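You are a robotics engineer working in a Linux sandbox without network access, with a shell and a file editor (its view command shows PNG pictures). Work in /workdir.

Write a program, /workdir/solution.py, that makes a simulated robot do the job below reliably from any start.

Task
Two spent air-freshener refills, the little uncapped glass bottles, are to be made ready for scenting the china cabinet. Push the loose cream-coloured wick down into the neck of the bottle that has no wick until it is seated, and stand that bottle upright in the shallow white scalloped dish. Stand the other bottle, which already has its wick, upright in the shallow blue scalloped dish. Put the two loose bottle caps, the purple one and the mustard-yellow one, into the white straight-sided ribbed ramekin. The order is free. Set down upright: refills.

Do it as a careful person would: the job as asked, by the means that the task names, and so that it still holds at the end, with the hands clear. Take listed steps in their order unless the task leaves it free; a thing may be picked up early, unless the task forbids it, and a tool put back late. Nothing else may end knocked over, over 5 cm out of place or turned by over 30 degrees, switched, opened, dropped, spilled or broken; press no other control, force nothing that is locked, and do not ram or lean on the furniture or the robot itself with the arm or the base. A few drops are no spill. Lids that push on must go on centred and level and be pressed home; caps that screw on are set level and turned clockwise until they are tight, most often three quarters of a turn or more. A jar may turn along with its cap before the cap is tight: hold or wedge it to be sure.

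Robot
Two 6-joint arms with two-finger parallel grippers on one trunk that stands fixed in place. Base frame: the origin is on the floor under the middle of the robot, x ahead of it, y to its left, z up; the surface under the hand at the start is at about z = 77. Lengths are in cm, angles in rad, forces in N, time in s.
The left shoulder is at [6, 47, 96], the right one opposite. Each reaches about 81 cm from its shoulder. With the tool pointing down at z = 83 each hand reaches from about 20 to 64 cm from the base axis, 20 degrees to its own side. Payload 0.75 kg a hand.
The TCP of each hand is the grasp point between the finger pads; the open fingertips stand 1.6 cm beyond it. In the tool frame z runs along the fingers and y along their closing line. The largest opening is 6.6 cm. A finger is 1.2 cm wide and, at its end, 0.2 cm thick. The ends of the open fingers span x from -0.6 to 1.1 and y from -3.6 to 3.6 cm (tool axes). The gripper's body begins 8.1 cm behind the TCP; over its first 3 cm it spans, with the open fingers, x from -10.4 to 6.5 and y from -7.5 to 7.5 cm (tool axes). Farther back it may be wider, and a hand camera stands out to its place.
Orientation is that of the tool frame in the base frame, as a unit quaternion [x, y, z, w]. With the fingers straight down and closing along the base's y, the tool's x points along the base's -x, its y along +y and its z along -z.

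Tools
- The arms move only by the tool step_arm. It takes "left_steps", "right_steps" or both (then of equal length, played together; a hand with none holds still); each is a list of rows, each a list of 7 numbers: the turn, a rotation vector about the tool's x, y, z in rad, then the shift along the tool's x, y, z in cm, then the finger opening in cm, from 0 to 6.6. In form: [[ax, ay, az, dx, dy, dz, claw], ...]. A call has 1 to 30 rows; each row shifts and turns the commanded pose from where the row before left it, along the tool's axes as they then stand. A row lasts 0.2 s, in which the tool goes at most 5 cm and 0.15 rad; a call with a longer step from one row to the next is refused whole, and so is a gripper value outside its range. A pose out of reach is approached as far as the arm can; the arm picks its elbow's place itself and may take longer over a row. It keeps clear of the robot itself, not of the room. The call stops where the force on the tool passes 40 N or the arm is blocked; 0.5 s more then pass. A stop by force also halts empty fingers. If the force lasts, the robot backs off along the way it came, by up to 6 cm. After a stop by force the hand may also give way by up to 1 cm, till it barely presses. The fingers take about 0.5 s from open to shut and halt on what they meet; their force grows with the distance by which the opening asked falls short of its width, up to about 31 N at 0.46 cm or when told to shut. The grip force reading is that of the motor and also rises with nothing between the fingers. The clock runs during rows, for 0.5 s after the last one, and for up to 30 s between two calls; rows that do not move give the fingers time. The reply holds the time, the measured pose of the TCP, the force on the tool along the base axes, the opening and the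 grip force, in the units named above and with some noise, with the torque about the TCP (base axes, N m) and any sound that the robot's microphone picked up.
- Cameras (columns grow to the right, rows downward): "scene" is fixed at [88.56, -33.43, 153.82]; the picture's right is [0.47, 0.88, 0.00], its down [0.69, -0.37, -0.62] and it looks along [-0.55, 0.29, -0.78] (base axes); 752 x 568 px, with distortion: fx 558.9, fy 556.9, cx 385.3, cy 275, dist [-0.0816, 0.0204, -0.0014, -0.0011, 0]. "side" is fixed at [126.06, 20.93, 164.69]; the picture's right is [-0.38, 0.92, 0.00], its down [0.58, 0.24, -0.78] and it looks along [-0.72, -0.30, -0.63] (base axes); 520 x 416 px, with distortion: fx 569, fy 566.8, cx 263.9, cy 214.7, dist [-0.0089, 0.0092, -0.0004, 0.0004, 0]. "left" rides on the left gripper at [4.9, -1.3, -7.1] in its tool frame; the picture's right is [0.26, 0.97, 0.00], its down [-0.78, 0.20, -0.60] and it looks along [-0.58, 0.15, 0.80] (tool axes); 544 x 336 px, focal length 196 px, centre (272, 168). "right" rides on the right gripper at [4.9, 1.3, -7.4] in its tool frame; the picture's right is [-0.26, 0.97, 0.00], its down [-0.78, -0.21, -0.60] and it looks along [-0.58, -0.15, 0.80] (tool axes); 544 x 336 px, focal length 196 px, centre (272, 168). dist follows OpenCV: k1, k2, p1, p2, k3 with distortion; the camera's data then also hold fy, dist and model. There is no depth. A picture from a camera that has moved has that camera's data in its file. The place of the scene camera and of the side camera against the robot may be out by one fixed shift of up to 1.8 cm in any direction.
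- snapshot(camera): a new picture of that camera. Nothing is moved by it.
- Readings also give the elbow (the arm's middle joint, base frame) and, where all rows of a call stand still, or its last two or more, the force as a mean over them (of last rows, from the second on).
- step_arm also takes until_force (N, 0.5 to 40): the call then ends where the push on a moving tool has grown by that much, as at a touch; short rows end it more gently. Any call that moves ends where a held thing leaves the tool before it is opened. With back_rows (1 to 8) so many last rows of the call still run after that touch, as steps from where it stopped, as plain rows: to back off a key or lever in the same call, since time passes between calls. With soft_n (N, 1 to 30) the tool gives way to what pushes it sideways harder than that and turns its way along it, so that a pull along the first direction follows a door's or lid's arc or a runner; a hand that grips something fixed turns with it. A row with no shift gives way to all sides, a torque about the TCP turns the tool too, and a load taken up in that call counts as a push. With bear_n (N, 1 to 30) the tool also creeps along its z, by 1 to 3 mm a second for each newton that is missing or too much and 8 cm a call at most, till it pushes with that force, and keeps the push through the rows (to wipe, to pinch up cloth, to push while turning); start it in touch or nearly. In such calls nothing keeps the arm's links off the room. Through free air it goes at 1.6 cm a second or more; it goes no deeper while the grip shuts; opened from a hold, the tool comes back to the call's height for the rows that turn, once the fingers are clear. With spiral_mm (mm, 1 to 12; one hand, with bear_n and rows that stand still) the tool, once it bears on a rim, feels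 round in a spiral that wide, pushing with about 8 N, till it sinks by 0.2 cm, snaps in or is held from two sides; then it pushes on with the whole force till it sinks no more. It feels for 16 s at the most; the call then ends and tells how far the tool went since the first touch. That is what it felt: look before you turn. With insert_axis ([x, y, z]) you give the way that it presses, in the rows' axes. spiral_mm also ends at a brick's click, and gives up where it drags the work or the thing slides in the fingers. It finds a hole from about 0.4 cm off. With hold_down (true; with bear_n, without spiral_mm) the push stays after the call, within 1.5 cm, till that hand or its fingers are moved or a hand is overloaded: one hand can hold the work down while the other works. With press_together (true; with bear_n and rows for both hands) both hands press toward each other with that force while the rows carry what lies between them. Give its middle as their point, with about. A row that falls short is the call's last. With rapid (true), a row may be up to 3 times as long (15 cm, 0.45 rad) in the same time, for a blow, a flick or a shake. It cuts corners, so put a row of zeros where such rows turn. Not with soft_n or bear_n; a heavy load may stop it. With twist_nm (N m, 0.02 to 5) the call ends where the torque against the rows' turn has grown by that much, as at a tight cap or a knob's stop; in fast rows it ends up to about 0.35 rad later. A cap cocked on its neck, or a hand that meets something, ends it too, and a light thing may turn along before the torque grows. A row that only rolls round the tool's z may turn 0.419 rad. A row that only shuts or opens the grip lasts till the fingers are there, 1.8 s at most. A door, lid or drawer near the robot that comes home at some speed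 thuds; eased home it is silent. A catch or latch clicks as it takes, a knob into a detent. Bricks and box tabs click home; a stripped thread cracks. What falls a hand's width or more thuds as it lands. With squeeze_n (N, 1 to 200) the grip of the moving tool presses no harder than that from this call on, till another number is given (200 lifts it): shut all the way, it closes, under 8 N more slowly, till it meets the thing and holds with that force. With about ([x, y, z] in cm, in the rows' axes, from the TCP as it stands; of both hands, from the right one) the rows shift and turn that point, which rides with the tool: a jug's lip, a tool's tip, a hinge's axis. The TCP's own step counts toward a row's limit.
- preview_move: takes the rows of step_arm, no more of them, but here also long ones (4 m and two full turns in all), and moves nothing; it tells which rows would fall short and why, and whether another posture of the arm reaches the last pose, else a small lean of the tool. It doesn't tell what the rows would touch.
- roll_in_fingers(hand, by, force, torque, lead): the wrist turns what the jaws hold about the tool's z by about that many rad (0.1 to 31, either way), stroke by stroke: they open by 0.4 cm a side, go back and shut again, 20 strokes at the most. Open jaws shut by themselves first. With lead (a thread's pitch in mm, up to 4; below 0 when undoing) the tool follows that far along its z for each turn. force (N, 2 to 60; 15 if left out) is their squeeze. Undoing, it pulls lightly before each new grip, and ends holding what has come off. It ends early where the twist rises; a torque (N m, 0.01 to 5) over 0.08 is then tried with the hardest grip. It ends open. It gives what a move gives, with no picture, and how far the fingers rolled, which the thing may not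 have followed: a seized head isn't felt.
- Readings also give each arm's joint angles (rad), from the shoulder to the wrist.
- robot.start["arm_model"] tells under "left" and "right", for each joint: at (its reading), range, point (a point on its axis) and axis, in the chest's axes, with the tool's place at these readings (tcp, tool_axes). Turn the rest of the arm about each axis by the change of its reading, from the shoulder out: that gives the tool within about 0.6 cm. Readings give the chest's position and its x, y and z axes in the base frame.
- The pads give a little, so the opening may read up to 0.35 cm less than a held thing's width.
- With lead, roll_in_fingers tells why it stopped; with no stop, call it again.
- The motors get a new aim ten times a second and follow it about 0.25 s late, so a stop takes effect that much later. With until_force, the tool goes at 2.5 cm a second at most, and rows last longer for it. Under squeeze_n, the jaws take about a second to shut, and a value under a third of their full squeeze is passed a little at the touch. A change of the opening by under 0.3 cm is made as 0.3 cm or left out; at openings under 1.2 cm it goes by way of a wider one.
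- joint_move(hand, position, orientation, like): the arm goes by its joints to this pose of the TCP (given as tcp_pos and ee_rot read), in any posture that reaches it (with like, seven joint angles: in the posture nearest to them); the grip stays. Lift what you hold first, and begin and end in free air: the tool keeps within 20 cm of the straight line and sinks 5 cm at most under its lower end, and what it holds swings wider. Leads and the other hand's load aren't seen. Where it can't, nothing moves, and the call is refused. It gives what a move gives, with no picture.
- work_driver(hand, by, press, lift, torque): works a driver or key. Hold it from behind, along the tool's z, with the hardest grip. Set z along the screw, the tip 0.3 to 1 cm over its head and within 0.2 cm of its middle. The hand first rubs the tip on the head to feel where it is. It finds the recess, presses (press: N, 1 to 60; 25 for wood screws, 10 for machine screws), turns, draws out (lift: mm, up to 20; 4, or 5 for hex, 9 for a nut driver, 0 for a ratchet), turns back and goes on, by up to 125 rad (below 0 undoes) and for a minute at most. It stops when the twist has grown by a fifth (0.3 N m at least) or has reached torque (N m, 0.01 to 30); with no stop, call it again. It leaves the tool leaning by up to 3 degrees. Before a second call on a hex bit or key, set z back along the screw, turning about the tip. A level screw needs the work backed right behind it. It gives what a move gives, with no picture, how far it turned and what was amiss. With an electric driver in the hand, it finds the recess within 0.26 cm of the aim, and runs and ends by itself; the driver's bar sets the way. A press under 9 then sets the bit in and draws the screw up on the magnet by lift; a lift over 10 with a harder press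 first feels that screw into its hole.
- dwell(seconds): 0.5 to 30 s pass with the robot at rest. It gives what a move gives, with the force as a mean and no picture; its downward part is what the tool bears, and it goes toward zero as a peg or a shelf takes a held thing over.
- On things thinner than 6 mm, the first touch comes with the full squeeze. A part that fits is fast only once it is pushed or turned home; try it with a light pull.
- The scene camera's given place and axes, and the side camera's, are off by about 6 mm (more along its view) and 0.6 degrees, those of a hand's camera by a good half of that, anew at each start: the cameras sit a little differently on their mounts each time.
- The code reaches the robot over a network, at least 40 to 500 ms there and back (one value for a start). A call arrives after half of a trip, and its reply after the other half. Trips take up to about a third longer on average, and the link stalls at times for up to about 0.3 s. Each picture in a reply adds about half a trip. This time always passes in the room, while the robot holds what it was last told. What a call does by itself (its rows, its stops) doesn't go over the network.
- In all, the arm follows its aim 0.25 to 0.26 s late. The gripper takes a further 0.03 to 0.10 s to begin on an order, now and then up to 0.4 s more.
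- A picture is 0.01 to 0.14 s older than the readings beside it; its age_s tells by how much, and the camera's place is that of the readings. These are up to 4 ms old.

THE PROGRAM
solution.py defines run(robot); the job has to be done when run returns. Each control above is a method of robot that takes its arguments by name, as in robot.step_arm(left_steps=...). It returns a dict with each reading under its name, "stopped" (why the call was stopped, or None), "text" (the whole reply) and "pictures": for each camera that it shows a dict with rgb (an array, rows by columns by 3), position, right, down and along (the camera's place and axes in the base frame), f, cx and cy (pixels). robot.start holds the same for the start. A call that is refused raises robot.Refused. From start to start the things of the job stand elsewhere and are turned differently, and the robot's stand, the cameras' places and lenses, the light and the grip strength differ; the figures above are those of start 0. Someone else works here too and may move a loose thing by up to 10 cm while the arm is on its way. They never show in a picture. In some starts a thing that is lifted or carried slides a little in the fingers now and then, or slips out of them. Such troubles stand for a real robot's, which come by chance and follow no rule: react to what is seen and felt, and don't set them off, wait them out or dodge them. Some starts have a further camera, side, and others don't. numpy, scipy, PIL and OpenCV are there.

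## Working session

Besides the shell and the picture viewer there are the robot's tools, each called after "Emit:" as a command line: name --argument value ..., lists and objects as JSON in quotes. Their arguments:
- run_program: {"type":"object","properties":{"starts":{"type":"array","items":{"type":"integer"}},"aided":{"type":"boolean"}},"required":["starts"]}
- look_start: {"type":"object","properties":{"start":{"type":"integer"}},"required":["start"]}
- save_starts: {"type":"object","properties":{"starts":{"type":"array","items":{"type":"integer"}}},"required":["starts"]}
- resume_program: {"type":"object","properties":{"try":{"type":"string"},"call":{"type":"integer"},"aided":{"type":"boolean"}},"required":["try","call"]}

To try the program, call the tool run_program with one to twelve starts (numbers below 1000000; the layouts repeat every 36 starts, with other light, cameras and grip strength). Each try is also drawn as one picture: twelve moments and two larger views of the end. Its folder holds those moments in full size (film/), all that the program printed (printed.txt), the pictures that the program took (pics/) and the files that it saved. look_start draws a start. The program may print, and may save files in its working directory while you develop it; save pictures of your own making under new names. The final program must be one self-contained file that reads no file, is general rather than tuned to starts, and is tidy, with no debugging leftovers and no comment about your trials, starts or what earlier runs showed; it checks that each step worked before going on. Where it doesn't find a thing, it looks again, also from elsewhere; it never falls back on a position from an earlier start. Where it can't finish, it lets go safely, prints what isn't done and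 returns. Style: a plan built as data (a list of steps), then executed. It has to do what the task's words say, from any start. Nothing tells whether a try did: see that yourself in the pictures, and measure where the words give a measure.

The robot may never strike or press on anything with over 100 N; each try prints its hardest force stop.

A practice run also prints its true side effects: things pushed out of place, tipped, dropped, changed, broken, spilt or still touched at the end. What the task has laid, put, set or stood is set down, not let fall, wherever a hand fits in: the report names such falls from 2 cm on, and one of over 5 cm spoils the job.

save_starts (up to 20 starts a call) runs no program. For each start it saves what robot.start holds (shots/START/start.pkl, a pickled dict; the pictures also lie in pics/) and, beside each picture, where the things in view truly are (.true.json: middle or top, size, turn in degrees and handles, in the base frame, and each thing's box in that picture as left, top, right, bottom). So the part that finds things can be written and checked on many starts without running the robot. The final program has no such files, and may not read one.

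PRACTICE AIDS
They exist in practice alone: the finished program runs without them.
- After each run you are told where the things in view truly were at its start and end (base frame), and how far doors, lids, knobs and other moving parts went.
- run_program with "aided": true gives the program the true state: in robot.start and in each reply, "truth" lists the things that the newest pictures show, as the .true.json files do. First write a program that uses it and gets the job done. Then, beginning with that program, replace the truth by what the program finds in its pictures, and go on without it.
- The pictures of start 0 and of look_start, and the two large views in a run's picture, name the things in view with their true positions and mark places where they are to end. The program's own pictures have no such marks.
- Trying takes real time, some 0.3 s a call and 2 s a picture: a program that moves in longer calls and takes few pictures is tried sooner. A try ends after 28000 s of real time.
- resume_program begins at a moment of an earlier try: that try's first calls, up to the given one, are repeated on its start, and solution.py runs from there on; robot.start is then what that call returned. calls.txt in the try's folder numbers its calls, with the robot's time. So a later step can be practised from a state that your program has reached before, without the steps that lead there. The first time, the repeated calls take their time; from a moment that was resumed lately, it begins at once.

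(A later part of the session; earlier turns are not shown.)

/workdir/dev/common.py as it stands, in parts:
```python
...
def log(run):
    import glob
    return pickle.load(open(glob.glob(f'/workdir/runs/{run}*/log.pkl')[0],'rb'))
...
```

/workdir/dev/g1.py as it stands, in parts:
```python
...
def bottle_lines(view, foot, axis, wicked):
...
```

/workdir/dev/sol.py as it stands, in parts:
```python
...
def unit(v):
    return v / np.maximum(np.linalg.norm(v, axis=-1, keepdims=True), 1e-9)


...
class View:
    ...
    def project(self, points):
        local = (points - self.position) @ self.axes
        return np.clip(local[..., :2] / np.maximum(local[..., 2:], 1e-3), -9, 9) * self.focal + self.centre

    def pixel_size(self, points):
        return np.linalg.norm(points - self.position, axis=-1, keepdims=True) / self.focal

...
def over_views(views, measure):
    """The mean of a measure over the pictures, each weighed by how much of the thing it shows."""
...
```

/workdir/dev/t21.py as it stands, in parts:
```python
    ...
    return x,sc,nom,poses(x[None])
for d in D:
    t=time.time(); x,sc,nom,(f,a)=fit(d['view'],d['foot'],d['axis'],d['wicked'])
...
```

View /workdir/view/c.png

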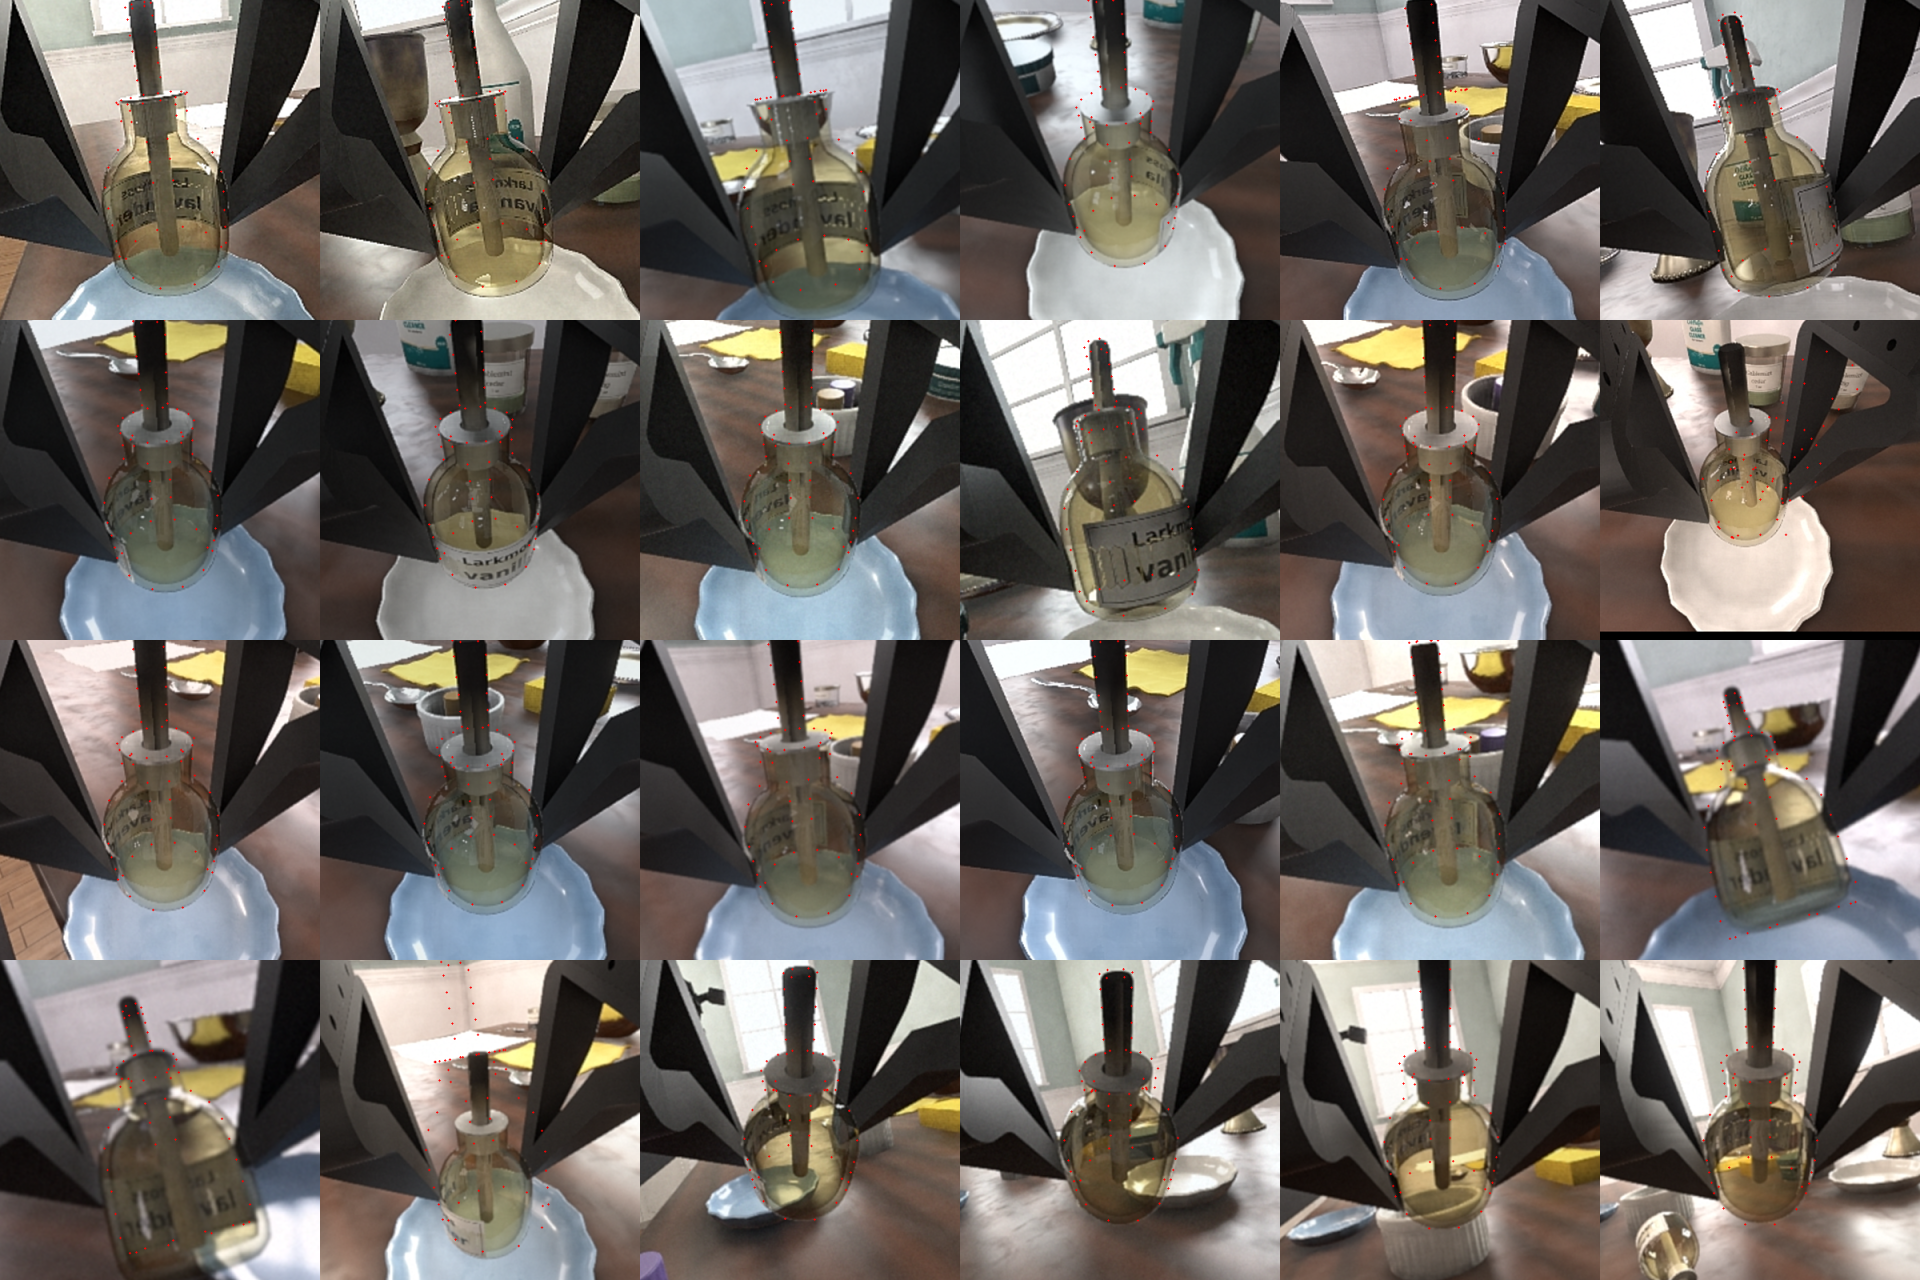

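```bash
cd /workdir/dev; cat >> g1.py <<'EOF'

P=dict(eps=0.02,s0=0.8,s1=1.0,hid=0.1)
def grain(view, blur):
    """The direction of the edges in a picture, as a doubled angle, faded where they are faint."""
    key=(blur,tuple(P.values()))
    cache=view.__dict__.setdefault('grains',{})
    if key not in cache:
        image=np.log(cv2.GaussianBlur(view.rgb,(0,0),P['s0'])+15)
        slope=(cv2.Sobel(image,-1,1,0)+1j*cv2.Sobel(image,-1,0,1))/8
        t=(slope**2).mean(-1); t=t/(np.sqrt(abs(t))+P['eps'])**2
        cache[key]=cv2.GaussianBlur(np.dstack([t.real,t.imag]).astype(np.float32),(0,0),blur)
    return cache[key]

def lookup(view,image,points):
    rows, columns = view.hidden.shape
    u, v = np.moveaxis(view.project(points), -1, 0)
    seen = (u > 0) & (v > 0) & (u < columns - 1) & (v < rows - 1)
    u, v = np.where(seen, u, 0), np.where(seen, v, 0)
    i, j = v.astype(int), u.astype(int)
    a, b = (v - i)[..., None].astype(np.float32), (u - j)[..., None].astype(np.float32)
    rgb = ((image[i, j] * (1 - b) + image[i, j + 1] * b) * (1 - a) + (image[i + 1, j] * (1 - b) + image[i + 1, j + 1] * b) * a)
    return rgb, seen & (view.hidden[i, j] == 0)

def glass_support(views, foot, axis, wicked, slack=0.0):
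    def measure(view):
        points, along = bottle_lines(view, foot, axis, wicked)
        blur=max(0.6,round(2*P['s1']*0.5*slack/float(view.pixel_size(foot.mean(0)+3*axis.mean(0))[0]))/2)
        g, seen = lookup(view, grain(view,blur), points)
        d = unit(view.project(points + 0.01*along) - view.project(points))
        s = (d[...,1]**2-d[...,0]**2)*g[...,0] - 2*d[...,0]*d[...,1]*g[...,1]
        return np.where(seen,s,P['hid']).mean(-1), seen
    return over_views(views, measure)
EOF
sed -i 's/^for d in D:/for a_ in sys.argv[1:]: k_,v_=a_.split("="); g1.P[k_]=float(v_)\nfor d in D:/' t21.py; python t21.py; python t21.py eps=0.01 | cut -c1-110
```

```text
014_start8 156 True x [-0.9  -0.45  0.6 ] piv 4 sc 0.43 | nom [-0.15 -0.25  0.05] 6 0.39 | tilt est 4 true 0 0.4s
014_start8 315 True x [-0.4  -0.25  0.2 ] piv 6 sc 0.44 | nom [-0.35 -0.25  0.15] 7 0.44 | tilt est 7 true 1 0.4s
014_start13 254 True x [-0.45 -0.05  0.25] piv -2 sc 0.44 | nom [0. 0. 0.] 5 0.37 | tilt est 2 true 0 0.4s
014_start13 412 True x [-0.15  0.05  0.05] piv 2 sc 0.31 | nom [-0.15  0.05  0.05] 2 0.31 | tilt est 2 true 0 0.4s
014_start15 247 True x [-0.5  -0.05  0.25] piv 1 sc 0.35 | nom [-0.1  0.  -0.1] 0 0.31 | tilt est 1 true 0 0.4s
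014_start15 561 True x [-0.3   0.05  0.15] piv 0 sc 0.32 | nom [-0.3   0.05  0.15] 0 0.32 | tilt est 1 true 1 0.4s
014_start16 155 True x [-0.2  -0.05  0.15] piv 2 sc 0.35 | nom [-0.2  -0.05  0.15] 2 0.35 | tilt est 2 true 1 0.4s
014_start16 315 True x [-0.2  -0.05  0.  ] piv 3 sc 0.36 | nom [-0.2  -0.05  0.  ] 3 0.36 | tilt est 3 true 0 0.4s
014_start17 168 True x [-0.4  -0.2   0.15] piv 1 sc 0.36 | nom [-0.4  -0.2   0.15] 1 0.36 | tilt est 1 true 1 0.4s
014_start17 308 True x [-0.1  -0.25  0.  ] piv 6 sc 0.30 | nom [-0.1  -0.25  0.  ] 6 0.30 | tilt est 6 true 1 0.4s
014_start18 163 True x [-0.35 -0.2   0.1 ] piv 0 sc 0.35 | nom [-0.35 -0.2   0.1 ] 0 0.35 | tilt est 1 true 1 0.4s
014_start18 319 True x [-0.5  -0.15  0.3 ] piv -1 sc 0.34 | nom [-0.4  -0.1   0.25] 0 0.33 | tilt est 5 true 0 0.4s
012_start1 241 True x [-0.15  0.05  0.  ] piv 3 sc 0.39 | nom [-0.15  0.05  0.  ] 3 0.39 | tilt est 4 true 0 0.4s
012_start10 280 True x [-0.45 -0.05  0.3 ] piv 0 sc 0.36 | nom [-0.45 -0.05  0.3 ] 0 0.36 | tilt est 1 true 1 0.4s
012_start11 237 True x [-0.6  -0.15  0.7 ] piv 12 sc 0.32 | nom [-0.3  0.   0. ] -1 0.31 | tilt est 12 true 0 0.4s
012_start12 262 True x [-0.6 -0.2  0.6] piv 2 sc 0.33 | nom [-0.6 -0.2  0.6] 2 0.33 | tilt est 3 true 0 0.4s
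012_start33 237 True x [-1.15 -0.35  1.35] piv 21 sc 0.35 | nom [-0.6 -0.1  0.2] -1 0.32 | tilt est 21 true 0 0.4s
012_start9 152 True x [-0.65 -0.05  2.5 ] piv 31 sc 0.32 | nom [-0.05  0.1  -0.85] -7 0.21 | tilt est 31 true 32 0.4s
012_start9 155 True x [-1.2  -0.1   3.25] piv 34 sc 0.32 | nom [-0.15 -0.05 -0.7 ] -8 0.18 | tilt est 35 true 32 0.4s
011_start5 302 True x [ 0.4  -0.25  1.55] piv 3 sc 0.36 | nom [ 0.1 -0.1 -0.8] -2 0.17 | tilt est 4 true 1 0.4s
013_start33 333 True x [-0.05 -0.1   0.3 ] piv 6 sc 0.36 | nom [-0.05 -0.1   0.3 ] 6 0.36 | tilt est 37 true 43 0.4s
013_start33 381 True x [-0.1  -0.1   0.15] piv 3 sc 0.42 | nom [-0.15 -0.15  0.15] 2 0.41 | tilt est 39 true 43 0.4s
013_start5 198 True x [-0.25 -0.2   0.1 ] piv 3 sc 0.37 | nom [-0.25 -0.2   0.1 ] 3 0.37 | tilt est 39 true 43 0.4s
013_start5 248 True x [-0.5  -0.35  0.3 ] piv -1 sc 0.35 | nom [-0.05 -0.2  -0.15] 2 0.33 | tilt est 44 true 43 0.4s
014_start8 156 True x [-0.85 -0.45  0.55] piv 4 sc 0.48 | nom [-0.15 -0.25  0.05] 6 0.43 | tilt est 4 true 0 0
014_start8 315 True x [-0.45 -0.25  0.25] piv 7 sc 0.50 | nom [-0.4  -0.25  0.2 ] 7 0.50 | tilt est 8 true 1 0
014_start13 254 True x [-1.   -0.15  0.6 ] piv -2 sc 0.47 | nom [0. 0. 0.] 5 0.42 | tilt est 2 true 0 0.5s
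014_start13 412 True x [-0.15  0.05  0.05] piv 2 sc 0.35 | nom [-0.15  0.05  0.05] 2 0.35 | tilt est 3 true 0 
014_start15 247 True x [-0.5  -0.05  0.25] piv 1 sc 0.40 | nom [-0.1  0.  -0.1] 0 0.35 | tilt est 1 true 0 0.4
014_start15 561 True x [-0.3   0.05  0.15] piv 0 sc 0.36 | nom [-0.3   0.05  0.15] 0 0.36 | tilt est 1 true 1 
014_start16 155 True x [-0.2  -0.05  0.15] piv 2 sc 0.41 | nom [-0.2  -0.05  0.15] 2 0.41 | tilt est 2 true 1 
014_start16 315 True x [-0.15  0.    0.  ] piv 5 sc 0.41 | nom [-0.15  0.    0.  ] 5 0.41 | tilt est 4 true 0 
014_start17 168 True x [-0.4  -0.2   0.15] piv 1 sc 0.41 | nom [-0.4  -0.2   0.15] 1 0.41 | tilt est 1 true 1 
014_start17 308 True x [-1.55 -0.45  1.1 ] piv -30 sc 0.36 | nom [-0.1  -0.25  0.  ] 6 0.35 | tilt est 31 true
014_start18 163 True x [-0.35 -0.2   0.1 ] piv 1 sc 0.39 | nom [-0.35 -0.2   0.1 ] 1 0.39 | tilt est 2 true 1 
014_start18 319 True x [-0.5  -0.15  0.3 ] piv -1 sc 0.39 | nom [-0.4  -0.1   0.25] 0 0.38 | tilt est 5 true 0
012_start1 241 True x [-0.15  0.05  0.  ] piv 3 sc 0.45 | nom [-0.15  0.05  0.  ] 3 0.45 | tilt est 4 true 0 0
012_start10 280 True x [-0.45 -0.05  0.3 ] piv 0 sc 0.43 | nom [-0.45 -0.05  0.3 ] 0 0.43 | tilt est 1 true 1 
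012_start11 237 True x [-1.3  -0.45  1.35] piv 17 sc 0.39 | nom [-0.3  0.   0. ] -1 0.37 | tilt est 17 true 0 
012_start12 262 True x [-0.6 -0.2  0.6] piv 2 sc 0.39 | nom [-0.6 -0.2  0.6] 2 0.39 | tilt est 3 true 0 0.4s
012_start33 237 True x [-1.15 -0.3   1.3 ] piv 19 sc 0.42 | nom [-0.5  -0.1   0.15] -1 0.37 | tilt est 20 true
012_start9 152 True x [-1.15 -0.15  3.05] piv 34 sc 0.37 | nom [-0.05  0.1  -0.85] -7 0.28 | tilt est 35 true 
012_start9 155 True x [-1.2  -0.1   3.25] piv 35 sc 0.36 | nom [-0.1   0.   -0.75] -7 0.23 | tilt est 35 true 
011_start5 302 True x [ 0.35 -0.25  1.6 ] piv 3 sc 0.44 | nom [ 0.1 -0.1 -0.8] -3 0.21 | tilt est 5 true 1 0.4
013_start33 333 True x [-0.05 -0.1   0.3 ] piv 6 sc 0.40 | nom [-0.05 -0.1   0.3 ] 6 0.40 | tilt est 37 true 4
013_start33 381 True x [-0.1  -0.1   0.15] piv 3 sc 0.48 | nom [-0.1  -0.1   0.15] 3 0.48 | tilt est 39 true 4
013_start5 198 True x [-0.25 -0.2   0.1 ] piv 3 sc 0.41 | nom [-0.25 -0.2   0.1 ] 3 0.41 | tilt est 39 true 43
013_start5 248 True x [-0.45 -0.35  0.3 ] piv 2 sc 0.41 | nom [ 0.   -0.2  -0.15] 2 0.37 | tilt est 41 true 43
```

```bash
cd /workdir/dev; wc -l p1_vision.py p2_arm.py p3_plan.py p4_job.py rec.py g1.py; cat p1_vision.py
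```

```text
  467 p1_vision.py
  318 p2_arm.py
   90 p3_plan.py
  668 p4_job.py
   95 rec.py
   80 g1.py
 1718 total
"""Ready two air-freshener refills for the china cabinet and tidy their caps away.

Lengths are in cm and angles in rad, in the robot's base frame unless a name says otherwise.
"""
from copy import copy
from dataclasses import dataclass, field, replace
from itertools import product
from typing import Callable

import cv2
import numpy as np
from scipy.optimize import least_squares
from scipy.spatial.transform import Rotation

X, Y, Z = np.eye(3)
TABLE = 77.0
WORK_LOW, WORK_HIGH = np.array([15.0, -54.0]), np.array([86.0, 28.0])
WICK_LENGTH, WICK_RADIUS, WICK_PROUD = 8.0, 0.35, 2.4
COLLAR_RADIUS, HOLE_RADIUS = 1.1, 0.4
OPEN = 6.6
WICK_GRASP, WICK_TILT = 4.0, np.radians(60)


class Trouble(Exception):
    """A step did not go as intended."""


def unit(v):
    return v / np.maximum(np.linalg.norm(v, axis=-1, keepdims=True), 1e-9)


def dot(a, b):
    return np.sum(a * b, axis=-1, keepdims=True)


def flat(v):
    return v * [1, 1, 0]


def span(v):
    return np.linalg.norm(flat(v), axis=-1)


def heading(angle):
    return np.stack([np.cos(angle), np.sin(angle), np.zeros_like(angle)], -1)


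def circle(count):
    return heading(np.arange(count) * 2 * np.pi / count)


def bearing(v):
    return float(np.arctan2(v[1], v[0]))


def turn(axis, angle):
    return cv2.Rodrigues(np.asarray(axis, float) * angle)[0]


def turn_vector(matrix):
    return Rotation.from_matrix(matrix).as_rotvec()


def ticks(first, last, count):
    return np.linspace(first, last, count)[:, None]


def grid(low, high, step):
    """Points on the table between two corners."""
    x, y = np.meshgrid(np.arange(low[0], high[0], step), np.arange(low[1], high[1], step))
    return np.stack([x.ravel(), y.ravel(), np.full(x.size, TABLE)], 1)


def disc(radius, step):
    """Level offsets that fill a circle."""
    offsets = flat(grid((-radius, -radius), (radius, radius), step))
    return offsets[span(offsets) < radius]


# ---------------------------------------------------------------- the things

COLLAR_SPOTS = disc(0.95, 0.04)


@dataclass(frozen=True)
class Kind:
    """A round thing: its size, how it looks, and its body as rings (inner and outer radius, bottom, top)."""
    radius: float
    height: float
    colour: str
    outline: str
    rings: tuple
    floor: float = 0.0


DISH = ((0, 5.4, 0, 0.4), (3.9, 5.4, 0, 2.1))
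KINDS = {
    "white dish": Kind(5.5, 2.0, "white", "rim", DISH, floor=0.4),
    "blue dish": Kind(5.5, 2.0, "blue", "rim", DISH, floor=0.4),
    "ramekin": Kind(4.6, 4.65, "grey", "rim", ((0, 4.5, 0, 0.8), (3.9, 4.5, 0, 4.6)), floor=0.8),
    "purple cap": Kind(1.25, 4.0, "purple", "can", ((0, 1.25, 0, 4.0),)),
    "yellow cap": Kind(1.25, 4.0, "yellow", "can", ((0, 1.25, 0, 4.0),)),
    "bottle": Kind(2.05, 6.1, "white", "collar", ((0, 2.05, 0, 4.8), (0, COLLAR_RADIUS, 0, 6.1))),
    "wick": Kind(WICK_RADIUS, WICK_LENGTH, "cream", "rod", ((0, WICK_RADIUS, 0, WICK_LENGTH),)),
}


@dataclass
class Thing:
    """A thing as seen: the middle of its foot, and the direction from there to its top."""
    kind: str
    foot: np.ndarray
    axis: np.ndarray
    score: float = 0.0
    proud: float = 0.0

    @property
    def upright(self):
        return self.axis[2] > 0.9

    @property
    def level(self):
        """The height of what it rests on."""
        return self.foot[2] - (0 if self.upright else KINDS[self.kind].radius)

    def at(self, height):
        return self.foot + self.axis * height

    @property
    def top(self):
        return self.at(KINDS[self.kind].height)

    @property
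    def middle(self):
        return self.at(KINDS[self.kind].height / 2)

    @property
    def rings(self):
        kind = KINDS[self.kind]
        return kind.rings + (((0, COLLAR_RADIUS, 0, kind.height + self.proud),) if self.proud else ())

    def distance(self, points):
        """How far the nearest of these points is from the thing's body."""
        along = (points - self.foot) @ self.axis
        out = np.linalg.norm(points - self.foot - along[..., None] * self.axis, axis=-1)
        nearest = np.inf
        for inner, outer, bottom, top in self.rings:
            sideways = np.maximum(out - outer, inner - out if inner else -np.inf)
            lengthwise = np.maximum(along - top, bottom - along)
            gap = np.hypot(np.maximum(sideways, 0), np.maximum(lengthwise, 0))
            nearest = min(nearest, (gap + np.minimum(np.maximum(sideways, lengthwise), 0)).min())
        return nearest


# ---------------------------------------------------------------- pictures

def ramp(value, low, high):
    return np.clip((value - low) / (high - low), 0, 1)


def chroma(rgb):
    """Brightness, red against green, and a violet-to-yellow measure on which the wood reads zero."""
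    red, green, blue = np.moveaxis(np.log(rgb + 4), -1, 0)
    return rgb[..., 1:].mean(-1), red - green, blue - green + 0.55 * (red - green)


def likeness(colour, rgb):
    """How well white-balanced pixels suit a colour, from 0 to 1."""
    light, warm, violet = chroma(rgb)
    cool = violet - 1.55 * warm
    if colour == "purple":
        return ramp(violet, 0.14, 0.26) * ramp(warm, -0.08, 0.0)
    if colour == "yellow":
        return ramp(-violet, 0.1, 0.24) * ramp(warm, 0.08, 0.16)
    if colour == "blue":
        return ramp(cool, 0.08, 0.16) * ramp(light, 70, 110) * ramp(cool + warm, 0.0, 0.04)
    if colour == "cream":
        return ramp(light, 60, 90) * ramp(warm, 0.24, 0.16) * np.maximum(ramp(cool, -0.02, -0.08), ramp(light, 200, 230))
    if colour == "wood":
        return ramp(warm, 0.0, 0.06) * ramp(violet, -0.2, -0.12) * ramp(violet, 0.26, 0.14)
    neutral = ramp(cool, 0.15, 0.08) * ramp(warm, 0.15, 0.09) * ramp(violet, -0.17, -0.11)
    return neutral * (ramp(light, 70, 100) if colour == "white" else ramp(light, 35, 60))


def contrast(colour, inside, outside):
    """How clearly a thing of this colour ends between two pixels; about 1 at a plain edge."""
    light_in, warm_in, violet_in = chroma(inside)
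    light_out, warm_out, violet_out = chroma(outside)
    if colour == "purple":
        return (violet_in - violet_out) / 0.25
    if colour == "yellow":
        return (violet_out - violet_in) / 0.2
    lighter = (light_in - light_out) / (light_in + light_out + 20) / 0.22
    return lighter + (warm_out - warm_in) / 0.5 if colour == "blue" else lighter


class View:
    """A picture together with the place it was taken from."""

    def __init__(self, picture):
        self.rgb = np.asarray(picture["rgb"], np.float32)
        self.smooth = self.rgb
        self.hidden = np.zeros(self.rgb.shape[:2], np.uint8)
        self.position = np.array(picture["position"], float)
        self.axes = Rotation.from_matrix(
            np.array([picture[name] for name in ("right", "down", "along")], float).T).as_matrix()
        self.focal = float(picture["f"])
        self.centre = np.array([picture["cx"], picture["cy"]], float) - 0.5

    def balance(self, gains):
        self.smooth = cv2.GaussianBlur(self.rgb * gains.astype(np.float32), (0, 0), 0.7)

    def project(self, points):
        local = (points - self.position) @ self.axes
        return np.clip(local[..., :2] / np.maximum(local[..., 2:], 1e-3), -9, 9) * self.focal + self.centre

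    def pixel_size(self, points):
        return np.linalg.norm(points - self.position, axis=-1, keepdims=True) / self.focal

    def sample(self, points):
        """The colours at these points, and which of them the picture shows."""
        image, (rows, columns) = self.smooth, self.hidden.shape
        u, v = np.moveaxis(self.project(points), -1, 0)
        seen = (u > 0) & (v > 0) & (u < columns - 1) & (v < rows - 1)
        u, v = np.where(seen, u, 0), np.where(seen, v, 0)
        i, j = v.astype(int), u.astype(int)
        a, b = (v - i)[..., None].astype(np.float32), (u - j)[..., None].astype(np.float32)
        rgb = ((image[i, j] * (1 - b) + image[i, j + 1] * b) * (1 - a)
               + (image[i + 1, j] * (1 - b) + image[i + 1, j + 1] * b) * a)
        return rgb, seen & (self.hidden[i, j] == 0)

    def hide(self, points, margin=3):
        """Mark the convex body with these corners as blocking the view."""
        points = points[(points - self.position) @ self.axes[:, 2] > 0.3]
        if len(points) > 2:
            hull = cv2.convexHull(self.project(points).astype(np.int32))
            cv2.fillConvexPoly(self.hidden, hull, 1)
            cv2.polylines(self.hidden, [hull], True, 1, 2 * margin)

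    def through(self, edge):
        """The same view, with all hidden that does not show through the opening with this edge."""
        view = copy(self)
        view.hidden = np.zeros_like(self.hidden)
        view.hide(edge, margin=1)
        view.hidden = (1 - view.hidden) | self.hidden
        return view


# ---------------------------------------------------------------- finding things in pictures

def seen_mean(values, seen):
    return (values * seen).sum(-1) / np.maximum(seen.sum(-1), 1)


def over_views(views, measure):
    """The mean of a measure over the pictures, each weighed by how much of the thing it shows."""
    total = weight = 0.0
    for view in views:
        value, seen = measure(view)
        shown = ramp(seen.mean(-1), 0.15, 0.45)
        total, weight = total + shown * value, weight + shown
    return total / np.maximum(weight, 1 if len(views) < 4 else 2)


def colour_share(views, colour, points):
    def measure(view):
        rgb, seen = view.sample(points)
        return seen_mean(likeness(colour, rgb), seen), seen
    return over_views(views, measure)


def stands_out(views, colour, spots, around):
    """How clearly these spots differ from what is around them."""
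    def measure(view):
        rgb, seen = view.sample(spots[:, None] + np.vstack([0 * Z, around]))
        return np.tanh(contrast(colour, rgb[:, :1], rgb[:, 1:])).mean(1), seen & seen.all(1, keepdims=True)
    return over_views(views, measure)


def sketch(view, kind, foot, axis):
    """For each pose: points on the outline, the way out of the thing there, and points on its body."""
    foot, axis = foot[:, None], axis[:, None]
    top = foot + axis * kind.height
    sight = view.position - foot - axis * dot(view.position - foot, axis) + 1e-6 * X
    near = unit(sight)
    side = np.cross(axis, near)

    def spokes(angles):
        return near * np.cos(angles) + side * np.sin(angles)

    def rim(centre, radius, out, sign=1):
        return centre + radius * out, np.cross(axis, out), sign * out

    if kind.outline in ("rim", "collar"):
        radius = kind.radius if kind.outline == "rim" else COLLAR_RADIUS
        out = spokes(ticks(0, 2 * np.pi, 25)[1:])
        parts, body = [rim(top, radius, out)], top + 0.7 * radius * out[:, ::2]
        if kind.outline == "collar":
            parts.append(rim(top, HOLE_RADIUS, out[:, ::2], -1))
    else:
        can = kind.outline == "can"
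        graze = np.arccos(np.minimum(kind.radius / dot(sight, near), 1))
        spine = foot + axis * kind.height * (ticks(0.1, 0.9, 5) if can else ticks(0.04, 0.66, 9))
        parts = [np.broadcast_arrays(spine + kind.radius * out, axis, out) for out in (spokes(graze), spokes(-graze))]
        body = np.concatenate([spine + share * kind.radius * side for share in ((-0.6, 0, 0.6) if can else (0,))], 1)
        if can:
            for centre, face in ((foot, -axis), (top, axis)):
                middle = np.pi * (dot(view.position - centre, face) > 0)
                parts.append(rim(centre, kind.radius, spokes(middle + abs(middle - graze) * ticks(-0.9, 0.9, 9))))
        else:
            parts.append(np.broadcast_arrays(foot + kind.radius * side * ticks(-0.5, 0.5, 6), side, -axis))
    points, along, away = (np.concatenate(part, 1) for part in zip(*parts))
    outward = unit(np.cross(along, points - view.position))
    return points, outward * np.sign(dot(outward, away)), body


def support(views, name, foot, axis, slack=0.0, firm=1.0):
    """How well the pictures bear out a thing in each of these poses, from 0 to 1."""
    kind = KINDS[name]
    thinnest = HOLE_RADIUS if kind.outline == "collar" else kind.radius

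    def measure(view):
        points, outward, body = sketch(view, kind, foot, axis)
        reach = np.maximum(1.2 * view.pixel_size(points), max(slack, 0.05 * thinnest))
        inside, seen_in = view.sample(points - outward * np.minimum(reach, 0.7 * thinnest))
        outside, seen_out = view.sample(points + outward * reach)
        edges = seen_mean(np.tanh(firm * contrast(kind.colour, inside, outside)), seen_in & seen_out)
        rgb, seen = view.sample(body)
        return np.maximum(edges, 0) * np.sqrt(ramp(seen_mean(likeness(kind.colour, rgb), seen), 0.1, 0.6)), seen_in & seen_out
    return over_views(views, measure)


def refine(views, thing, height_doubt=0.0):
    """Shift a thing, and turn it if it lies, until its outline sits best in the pictures."""
    anchor = 0.0 if thing.upright else 0.35 * KINDS[thing.kind].height
    centre, yaw, rise = thing.at(anchor), bearing(thing.axis), 0.0
    ray = unit((thing.top if thing.upright else centre) - views[-1].position)
    ways = (0.0, -1.0, 1.0)
    moves = np.array(list(product(ways, ways, ways if height_doubt else (0,), (0,) if thing.upright else ways)))
    for step in np.repeat([0.3, 0.15, 0.08, 0.04, 0.02, 0.01], 3):
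        shift = step * (flat(moves[:, :3]) + 2 * moves[:, 2:3] * ray)
        yaws = yaw + step * moves[:, 3] / max(anchor, 1)
        axes = np.tile(thing.axis, (len(moves), 1)) if thing.upright else heading(yaws)
        scores = support(views, thing.kind, centre + shift - anchor * axes, axes, step, firm=0.4)
        if height_doubt:
            scores = scores - 0.004 * ((rise + shift[:, 2]) / height_doubt) ** 2
        best = scores.argmax()
        centre, yaw, rise, axis = centre + shift[best], yaws[best], rise + shift[best, 2], axes[best]
    foot = centre - anchor * axis
    return replace(thing, foot=foot, axis=axis, score=float(support(views, thing.kind, foot[None], axis[None], firm=1.5)[0]))


def in_batches(function, *arrays):
    return np.concatenate([np.zeros(0)] + [function(*(array[i:i + 5000] for array in arrays))
                                           for i in range(0, len(arrays[0]), 5000)])


def search(views, name, low, high, level, lying=False, most=4):
    """The likeliest places for a thing of this kind between two corners and on this level, best first."""
    kind = KINDS[name]
    step = 0.6 if kind.radius > 5 else 0.3

    def coloured(points):
        return in_batches(lambda part: colour_share(views, kind.colour, part), points)

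    spots = grid(low, high, step) + Z * (level - TABLE + (kind.radius if lying else 0))
    probes = (Z[None] * 0 if lying else Z[None] * kind.height / 2 if kind.outline == "can"
              else Z * kind.height + circle(3) * (0.65 * kind.radius if kind.outline == "rim" else 0.75))
    spots = spots[coloured(spots[:, None] + probes) > 0.3]
    if lying:
        axes, anchor = (circle(36), 0.35) if kind.outline == "rod" else (circle(24)[:12], 0.5)
        around = circle(6) * (kind.radius + 0.6)
        spots = spots[in_batches(lambda part: stands_out(views, kind.colour, part, around), spots) > 0.3]
        spots, axes = np.repeat(spots, len(axes), 0), np.tile(axes, (len(spots), 1))
        feet = spots - axes * kind.height * anchor
        keep = coloured(feet[:, None] + axes[:, None] * kind.height * ticks(0.1, 0.6, 2)) > 0.45
        feet, axes = feet[keep], axes[keep]
    else:
        feet, axes = spots, np.tile(Z, (len(spots), 1))
    scores = in_batches(lambda foot, axis: support(views, name, foot, axis, step), feet, axes)
    middles, found = feet + axes * kind.height / 2, []
    while len(found) < most and len(scores) and scores.max() > 0.25:
        best = scores.argmax()
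        found.append(refine(views, Thing(name, feet[best], axes[best]), 0.4 * (len(views) > 3)))
        scores[span(middles - middles[best]) < max(kind.radius * 1.5, kind.height / 2 if lying else 0)] = 0
    return best_first(thing for thing in found if abs(thing.level - level) < 0.95)


def best_first(things):
    return sorted(things, key=lambda thing: -thing.score)


def wick_shadow(views, bottle):
    """How much darker the far side of the collar looks than its flanks: a wick in the neck hides it."""
    def measure(view):
        sight = unit(bottle.top - view.position)
        far = unit(flat(sight))
        side, radii = np.cross(Z, far), np.linspace(0.62, 0.85, 3)[:, None]
        rgb, seen = view.sample(bottle.top + np.vstack([radii * far, radii * side, -radii * side]))
        light = chroma(rgb)[0]
        return 1 - light[:3].mean() / max(light[3:].mean(), 1), seen & seen.all() & (0.4 < -sight[2] < 0.95)
    return float(over_views(views, measure))


def cap_in_ramekin(views, name, ramekin):
    """The cap as seen through the ramekin's mouth, or None."""
    mouth = ramekin.top + disc(3.6, 0.3)
    if colour_share(views, KINDS[name].colour, mouth) < 0.04:
        return None
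    views = [view.through(ramekin.top + 4.1 * circle(16)) for view in views]
    low, high, floor = ramekin.foot[:2] - 3, ramekin.foot[:2] + 3, ramekin.at(KINDS["ramekin"].floor)
    for lying in (False, True):
        for cap in search(views, name, low, high, floor[2], lying, most=1):
            if span(cap.middle - floor) < 3.3 and cap.score > 0.35:
                return cap
    shares = colour_share(views, KINDS[name].colour, mouth[:, None])
    return Thing(name, flat(np.average(mouth, axis=0, weights=shares ** 3)) + Z * floor[2], Z)


def wick_slide(views, wick):
    """How far the held wick, given in tool axes, has slid toward its top by the evidence of these pictures."""
    tcp, axes = views[0].hand
    sight = wick.foot - axes.T @ (views[0].position - tcp)
    side, gap = unit(np.cross(wick.axis, sight)), 1.5 * np.linalg.norm(sight) / views[0].focal

    def differs(inside, outside):
        total = 0.0
        for view in views:
            first, second = (chroma(view.sample(view.hand[0] + points @ view.hand[1].T)[0]) for points in (inside, outside))
            total += np.tanh(np.hypot((first[0] - second[0]) / (first[0] + second[0] + 20), first[2] - second[2]) / 0.25)
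        return total / len(views)

    def flanks(spine):
        return [differs(spine + out * (WICK_RADIUS - gap), spine + out * (WICK_RADIUS + gap)) for out in (side, -side)]

    slides, offsets, stretch = np.arange(-2.6, 2.6, 0.02), np.arange(-0.3, 0.31, 0.01), ticks(0.4, 3.0, 14)
    spines = wick.foot + wick.axis * stretch + side * offsets[:, None, None] * (1 - stretch / WICK_GRASP)
    foot = wick.foot + side * offsets[np.sum(flanks(spines), axis=(0, 2)).argmax()] - wick.axis * 0.15
    tips = (foot + wick.axis * slides[:, None])[:, None]
    within, beyond = (np.minimum(*flanks(tips + way * ticks(0.2, 0.7, 5))).mean(1) for way in (wick.axis, -wick.axis))
    across = tips + side * ticks(-0.15, 0.15, 3)
    ends = differs(across + wick.axis * gap, across - wick.axis * gap).mean(1)
    return slides[(ends + within - beyond - 0.15 * np.minimum(abs(slides), 1)).argmax()]


def tip_on_collar(view, bottle, bare):
    """Where the tip of the upright wick meets the collar, from the middle of the hole.

    The picture is matched with that of the bare collar, overlaid with the wick and its faint mirror image.
    """
    rgb = view.sample(bottle.top + COLLAR_SPOTS)[0]
    eye = flat(view.position - bottle.top)
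    rays = unit(COLLAR_SPOTS - eye)

    def misfit(tip):
        beyond, aside = dot(COLLAR_SPOTS - tip, rays), np.cross(rays, tip - eye)[:, 2:]
        stripe = ramp(abs(aside), WICK_RADIUS + 0.06, WICK_RADIUS - 0.1)
        wick = stripe * ramp(beyond + np.sqrt(np.maximum((WICK_RADIUS - 0.02) ** 2 - aside ** 2, 0)), -0.15, 0.15)
        parts = [(1 - wick) * bare, (stripe - wick) * bare, wick * aside * np.ones(3)] + [wick * tint for tint in np.eye(3)]
        parts = np.reshape(parts, (len(parts), -1)).T
        shares = np.linalg.lstsq(parts.T @ parts + np.diag([0, 0.3 * np.sum(parts[:, 1] ** 2), 0, 0, 0, 0]), parts.T @ rgb.ravel(), rcond=None)[0]
        return np.sum((parts @ shares - rgb.ravel()) ** 2)

    tip = min(disc(1.25, 0.1), key=misfit)
    tip = min(tip + disc(0.12, 0.015), key=misfit)
    behind = -1.35 * unit(eye)
    return tip if misfit(tip) < 0.7 * misfit(behind) else behind
```

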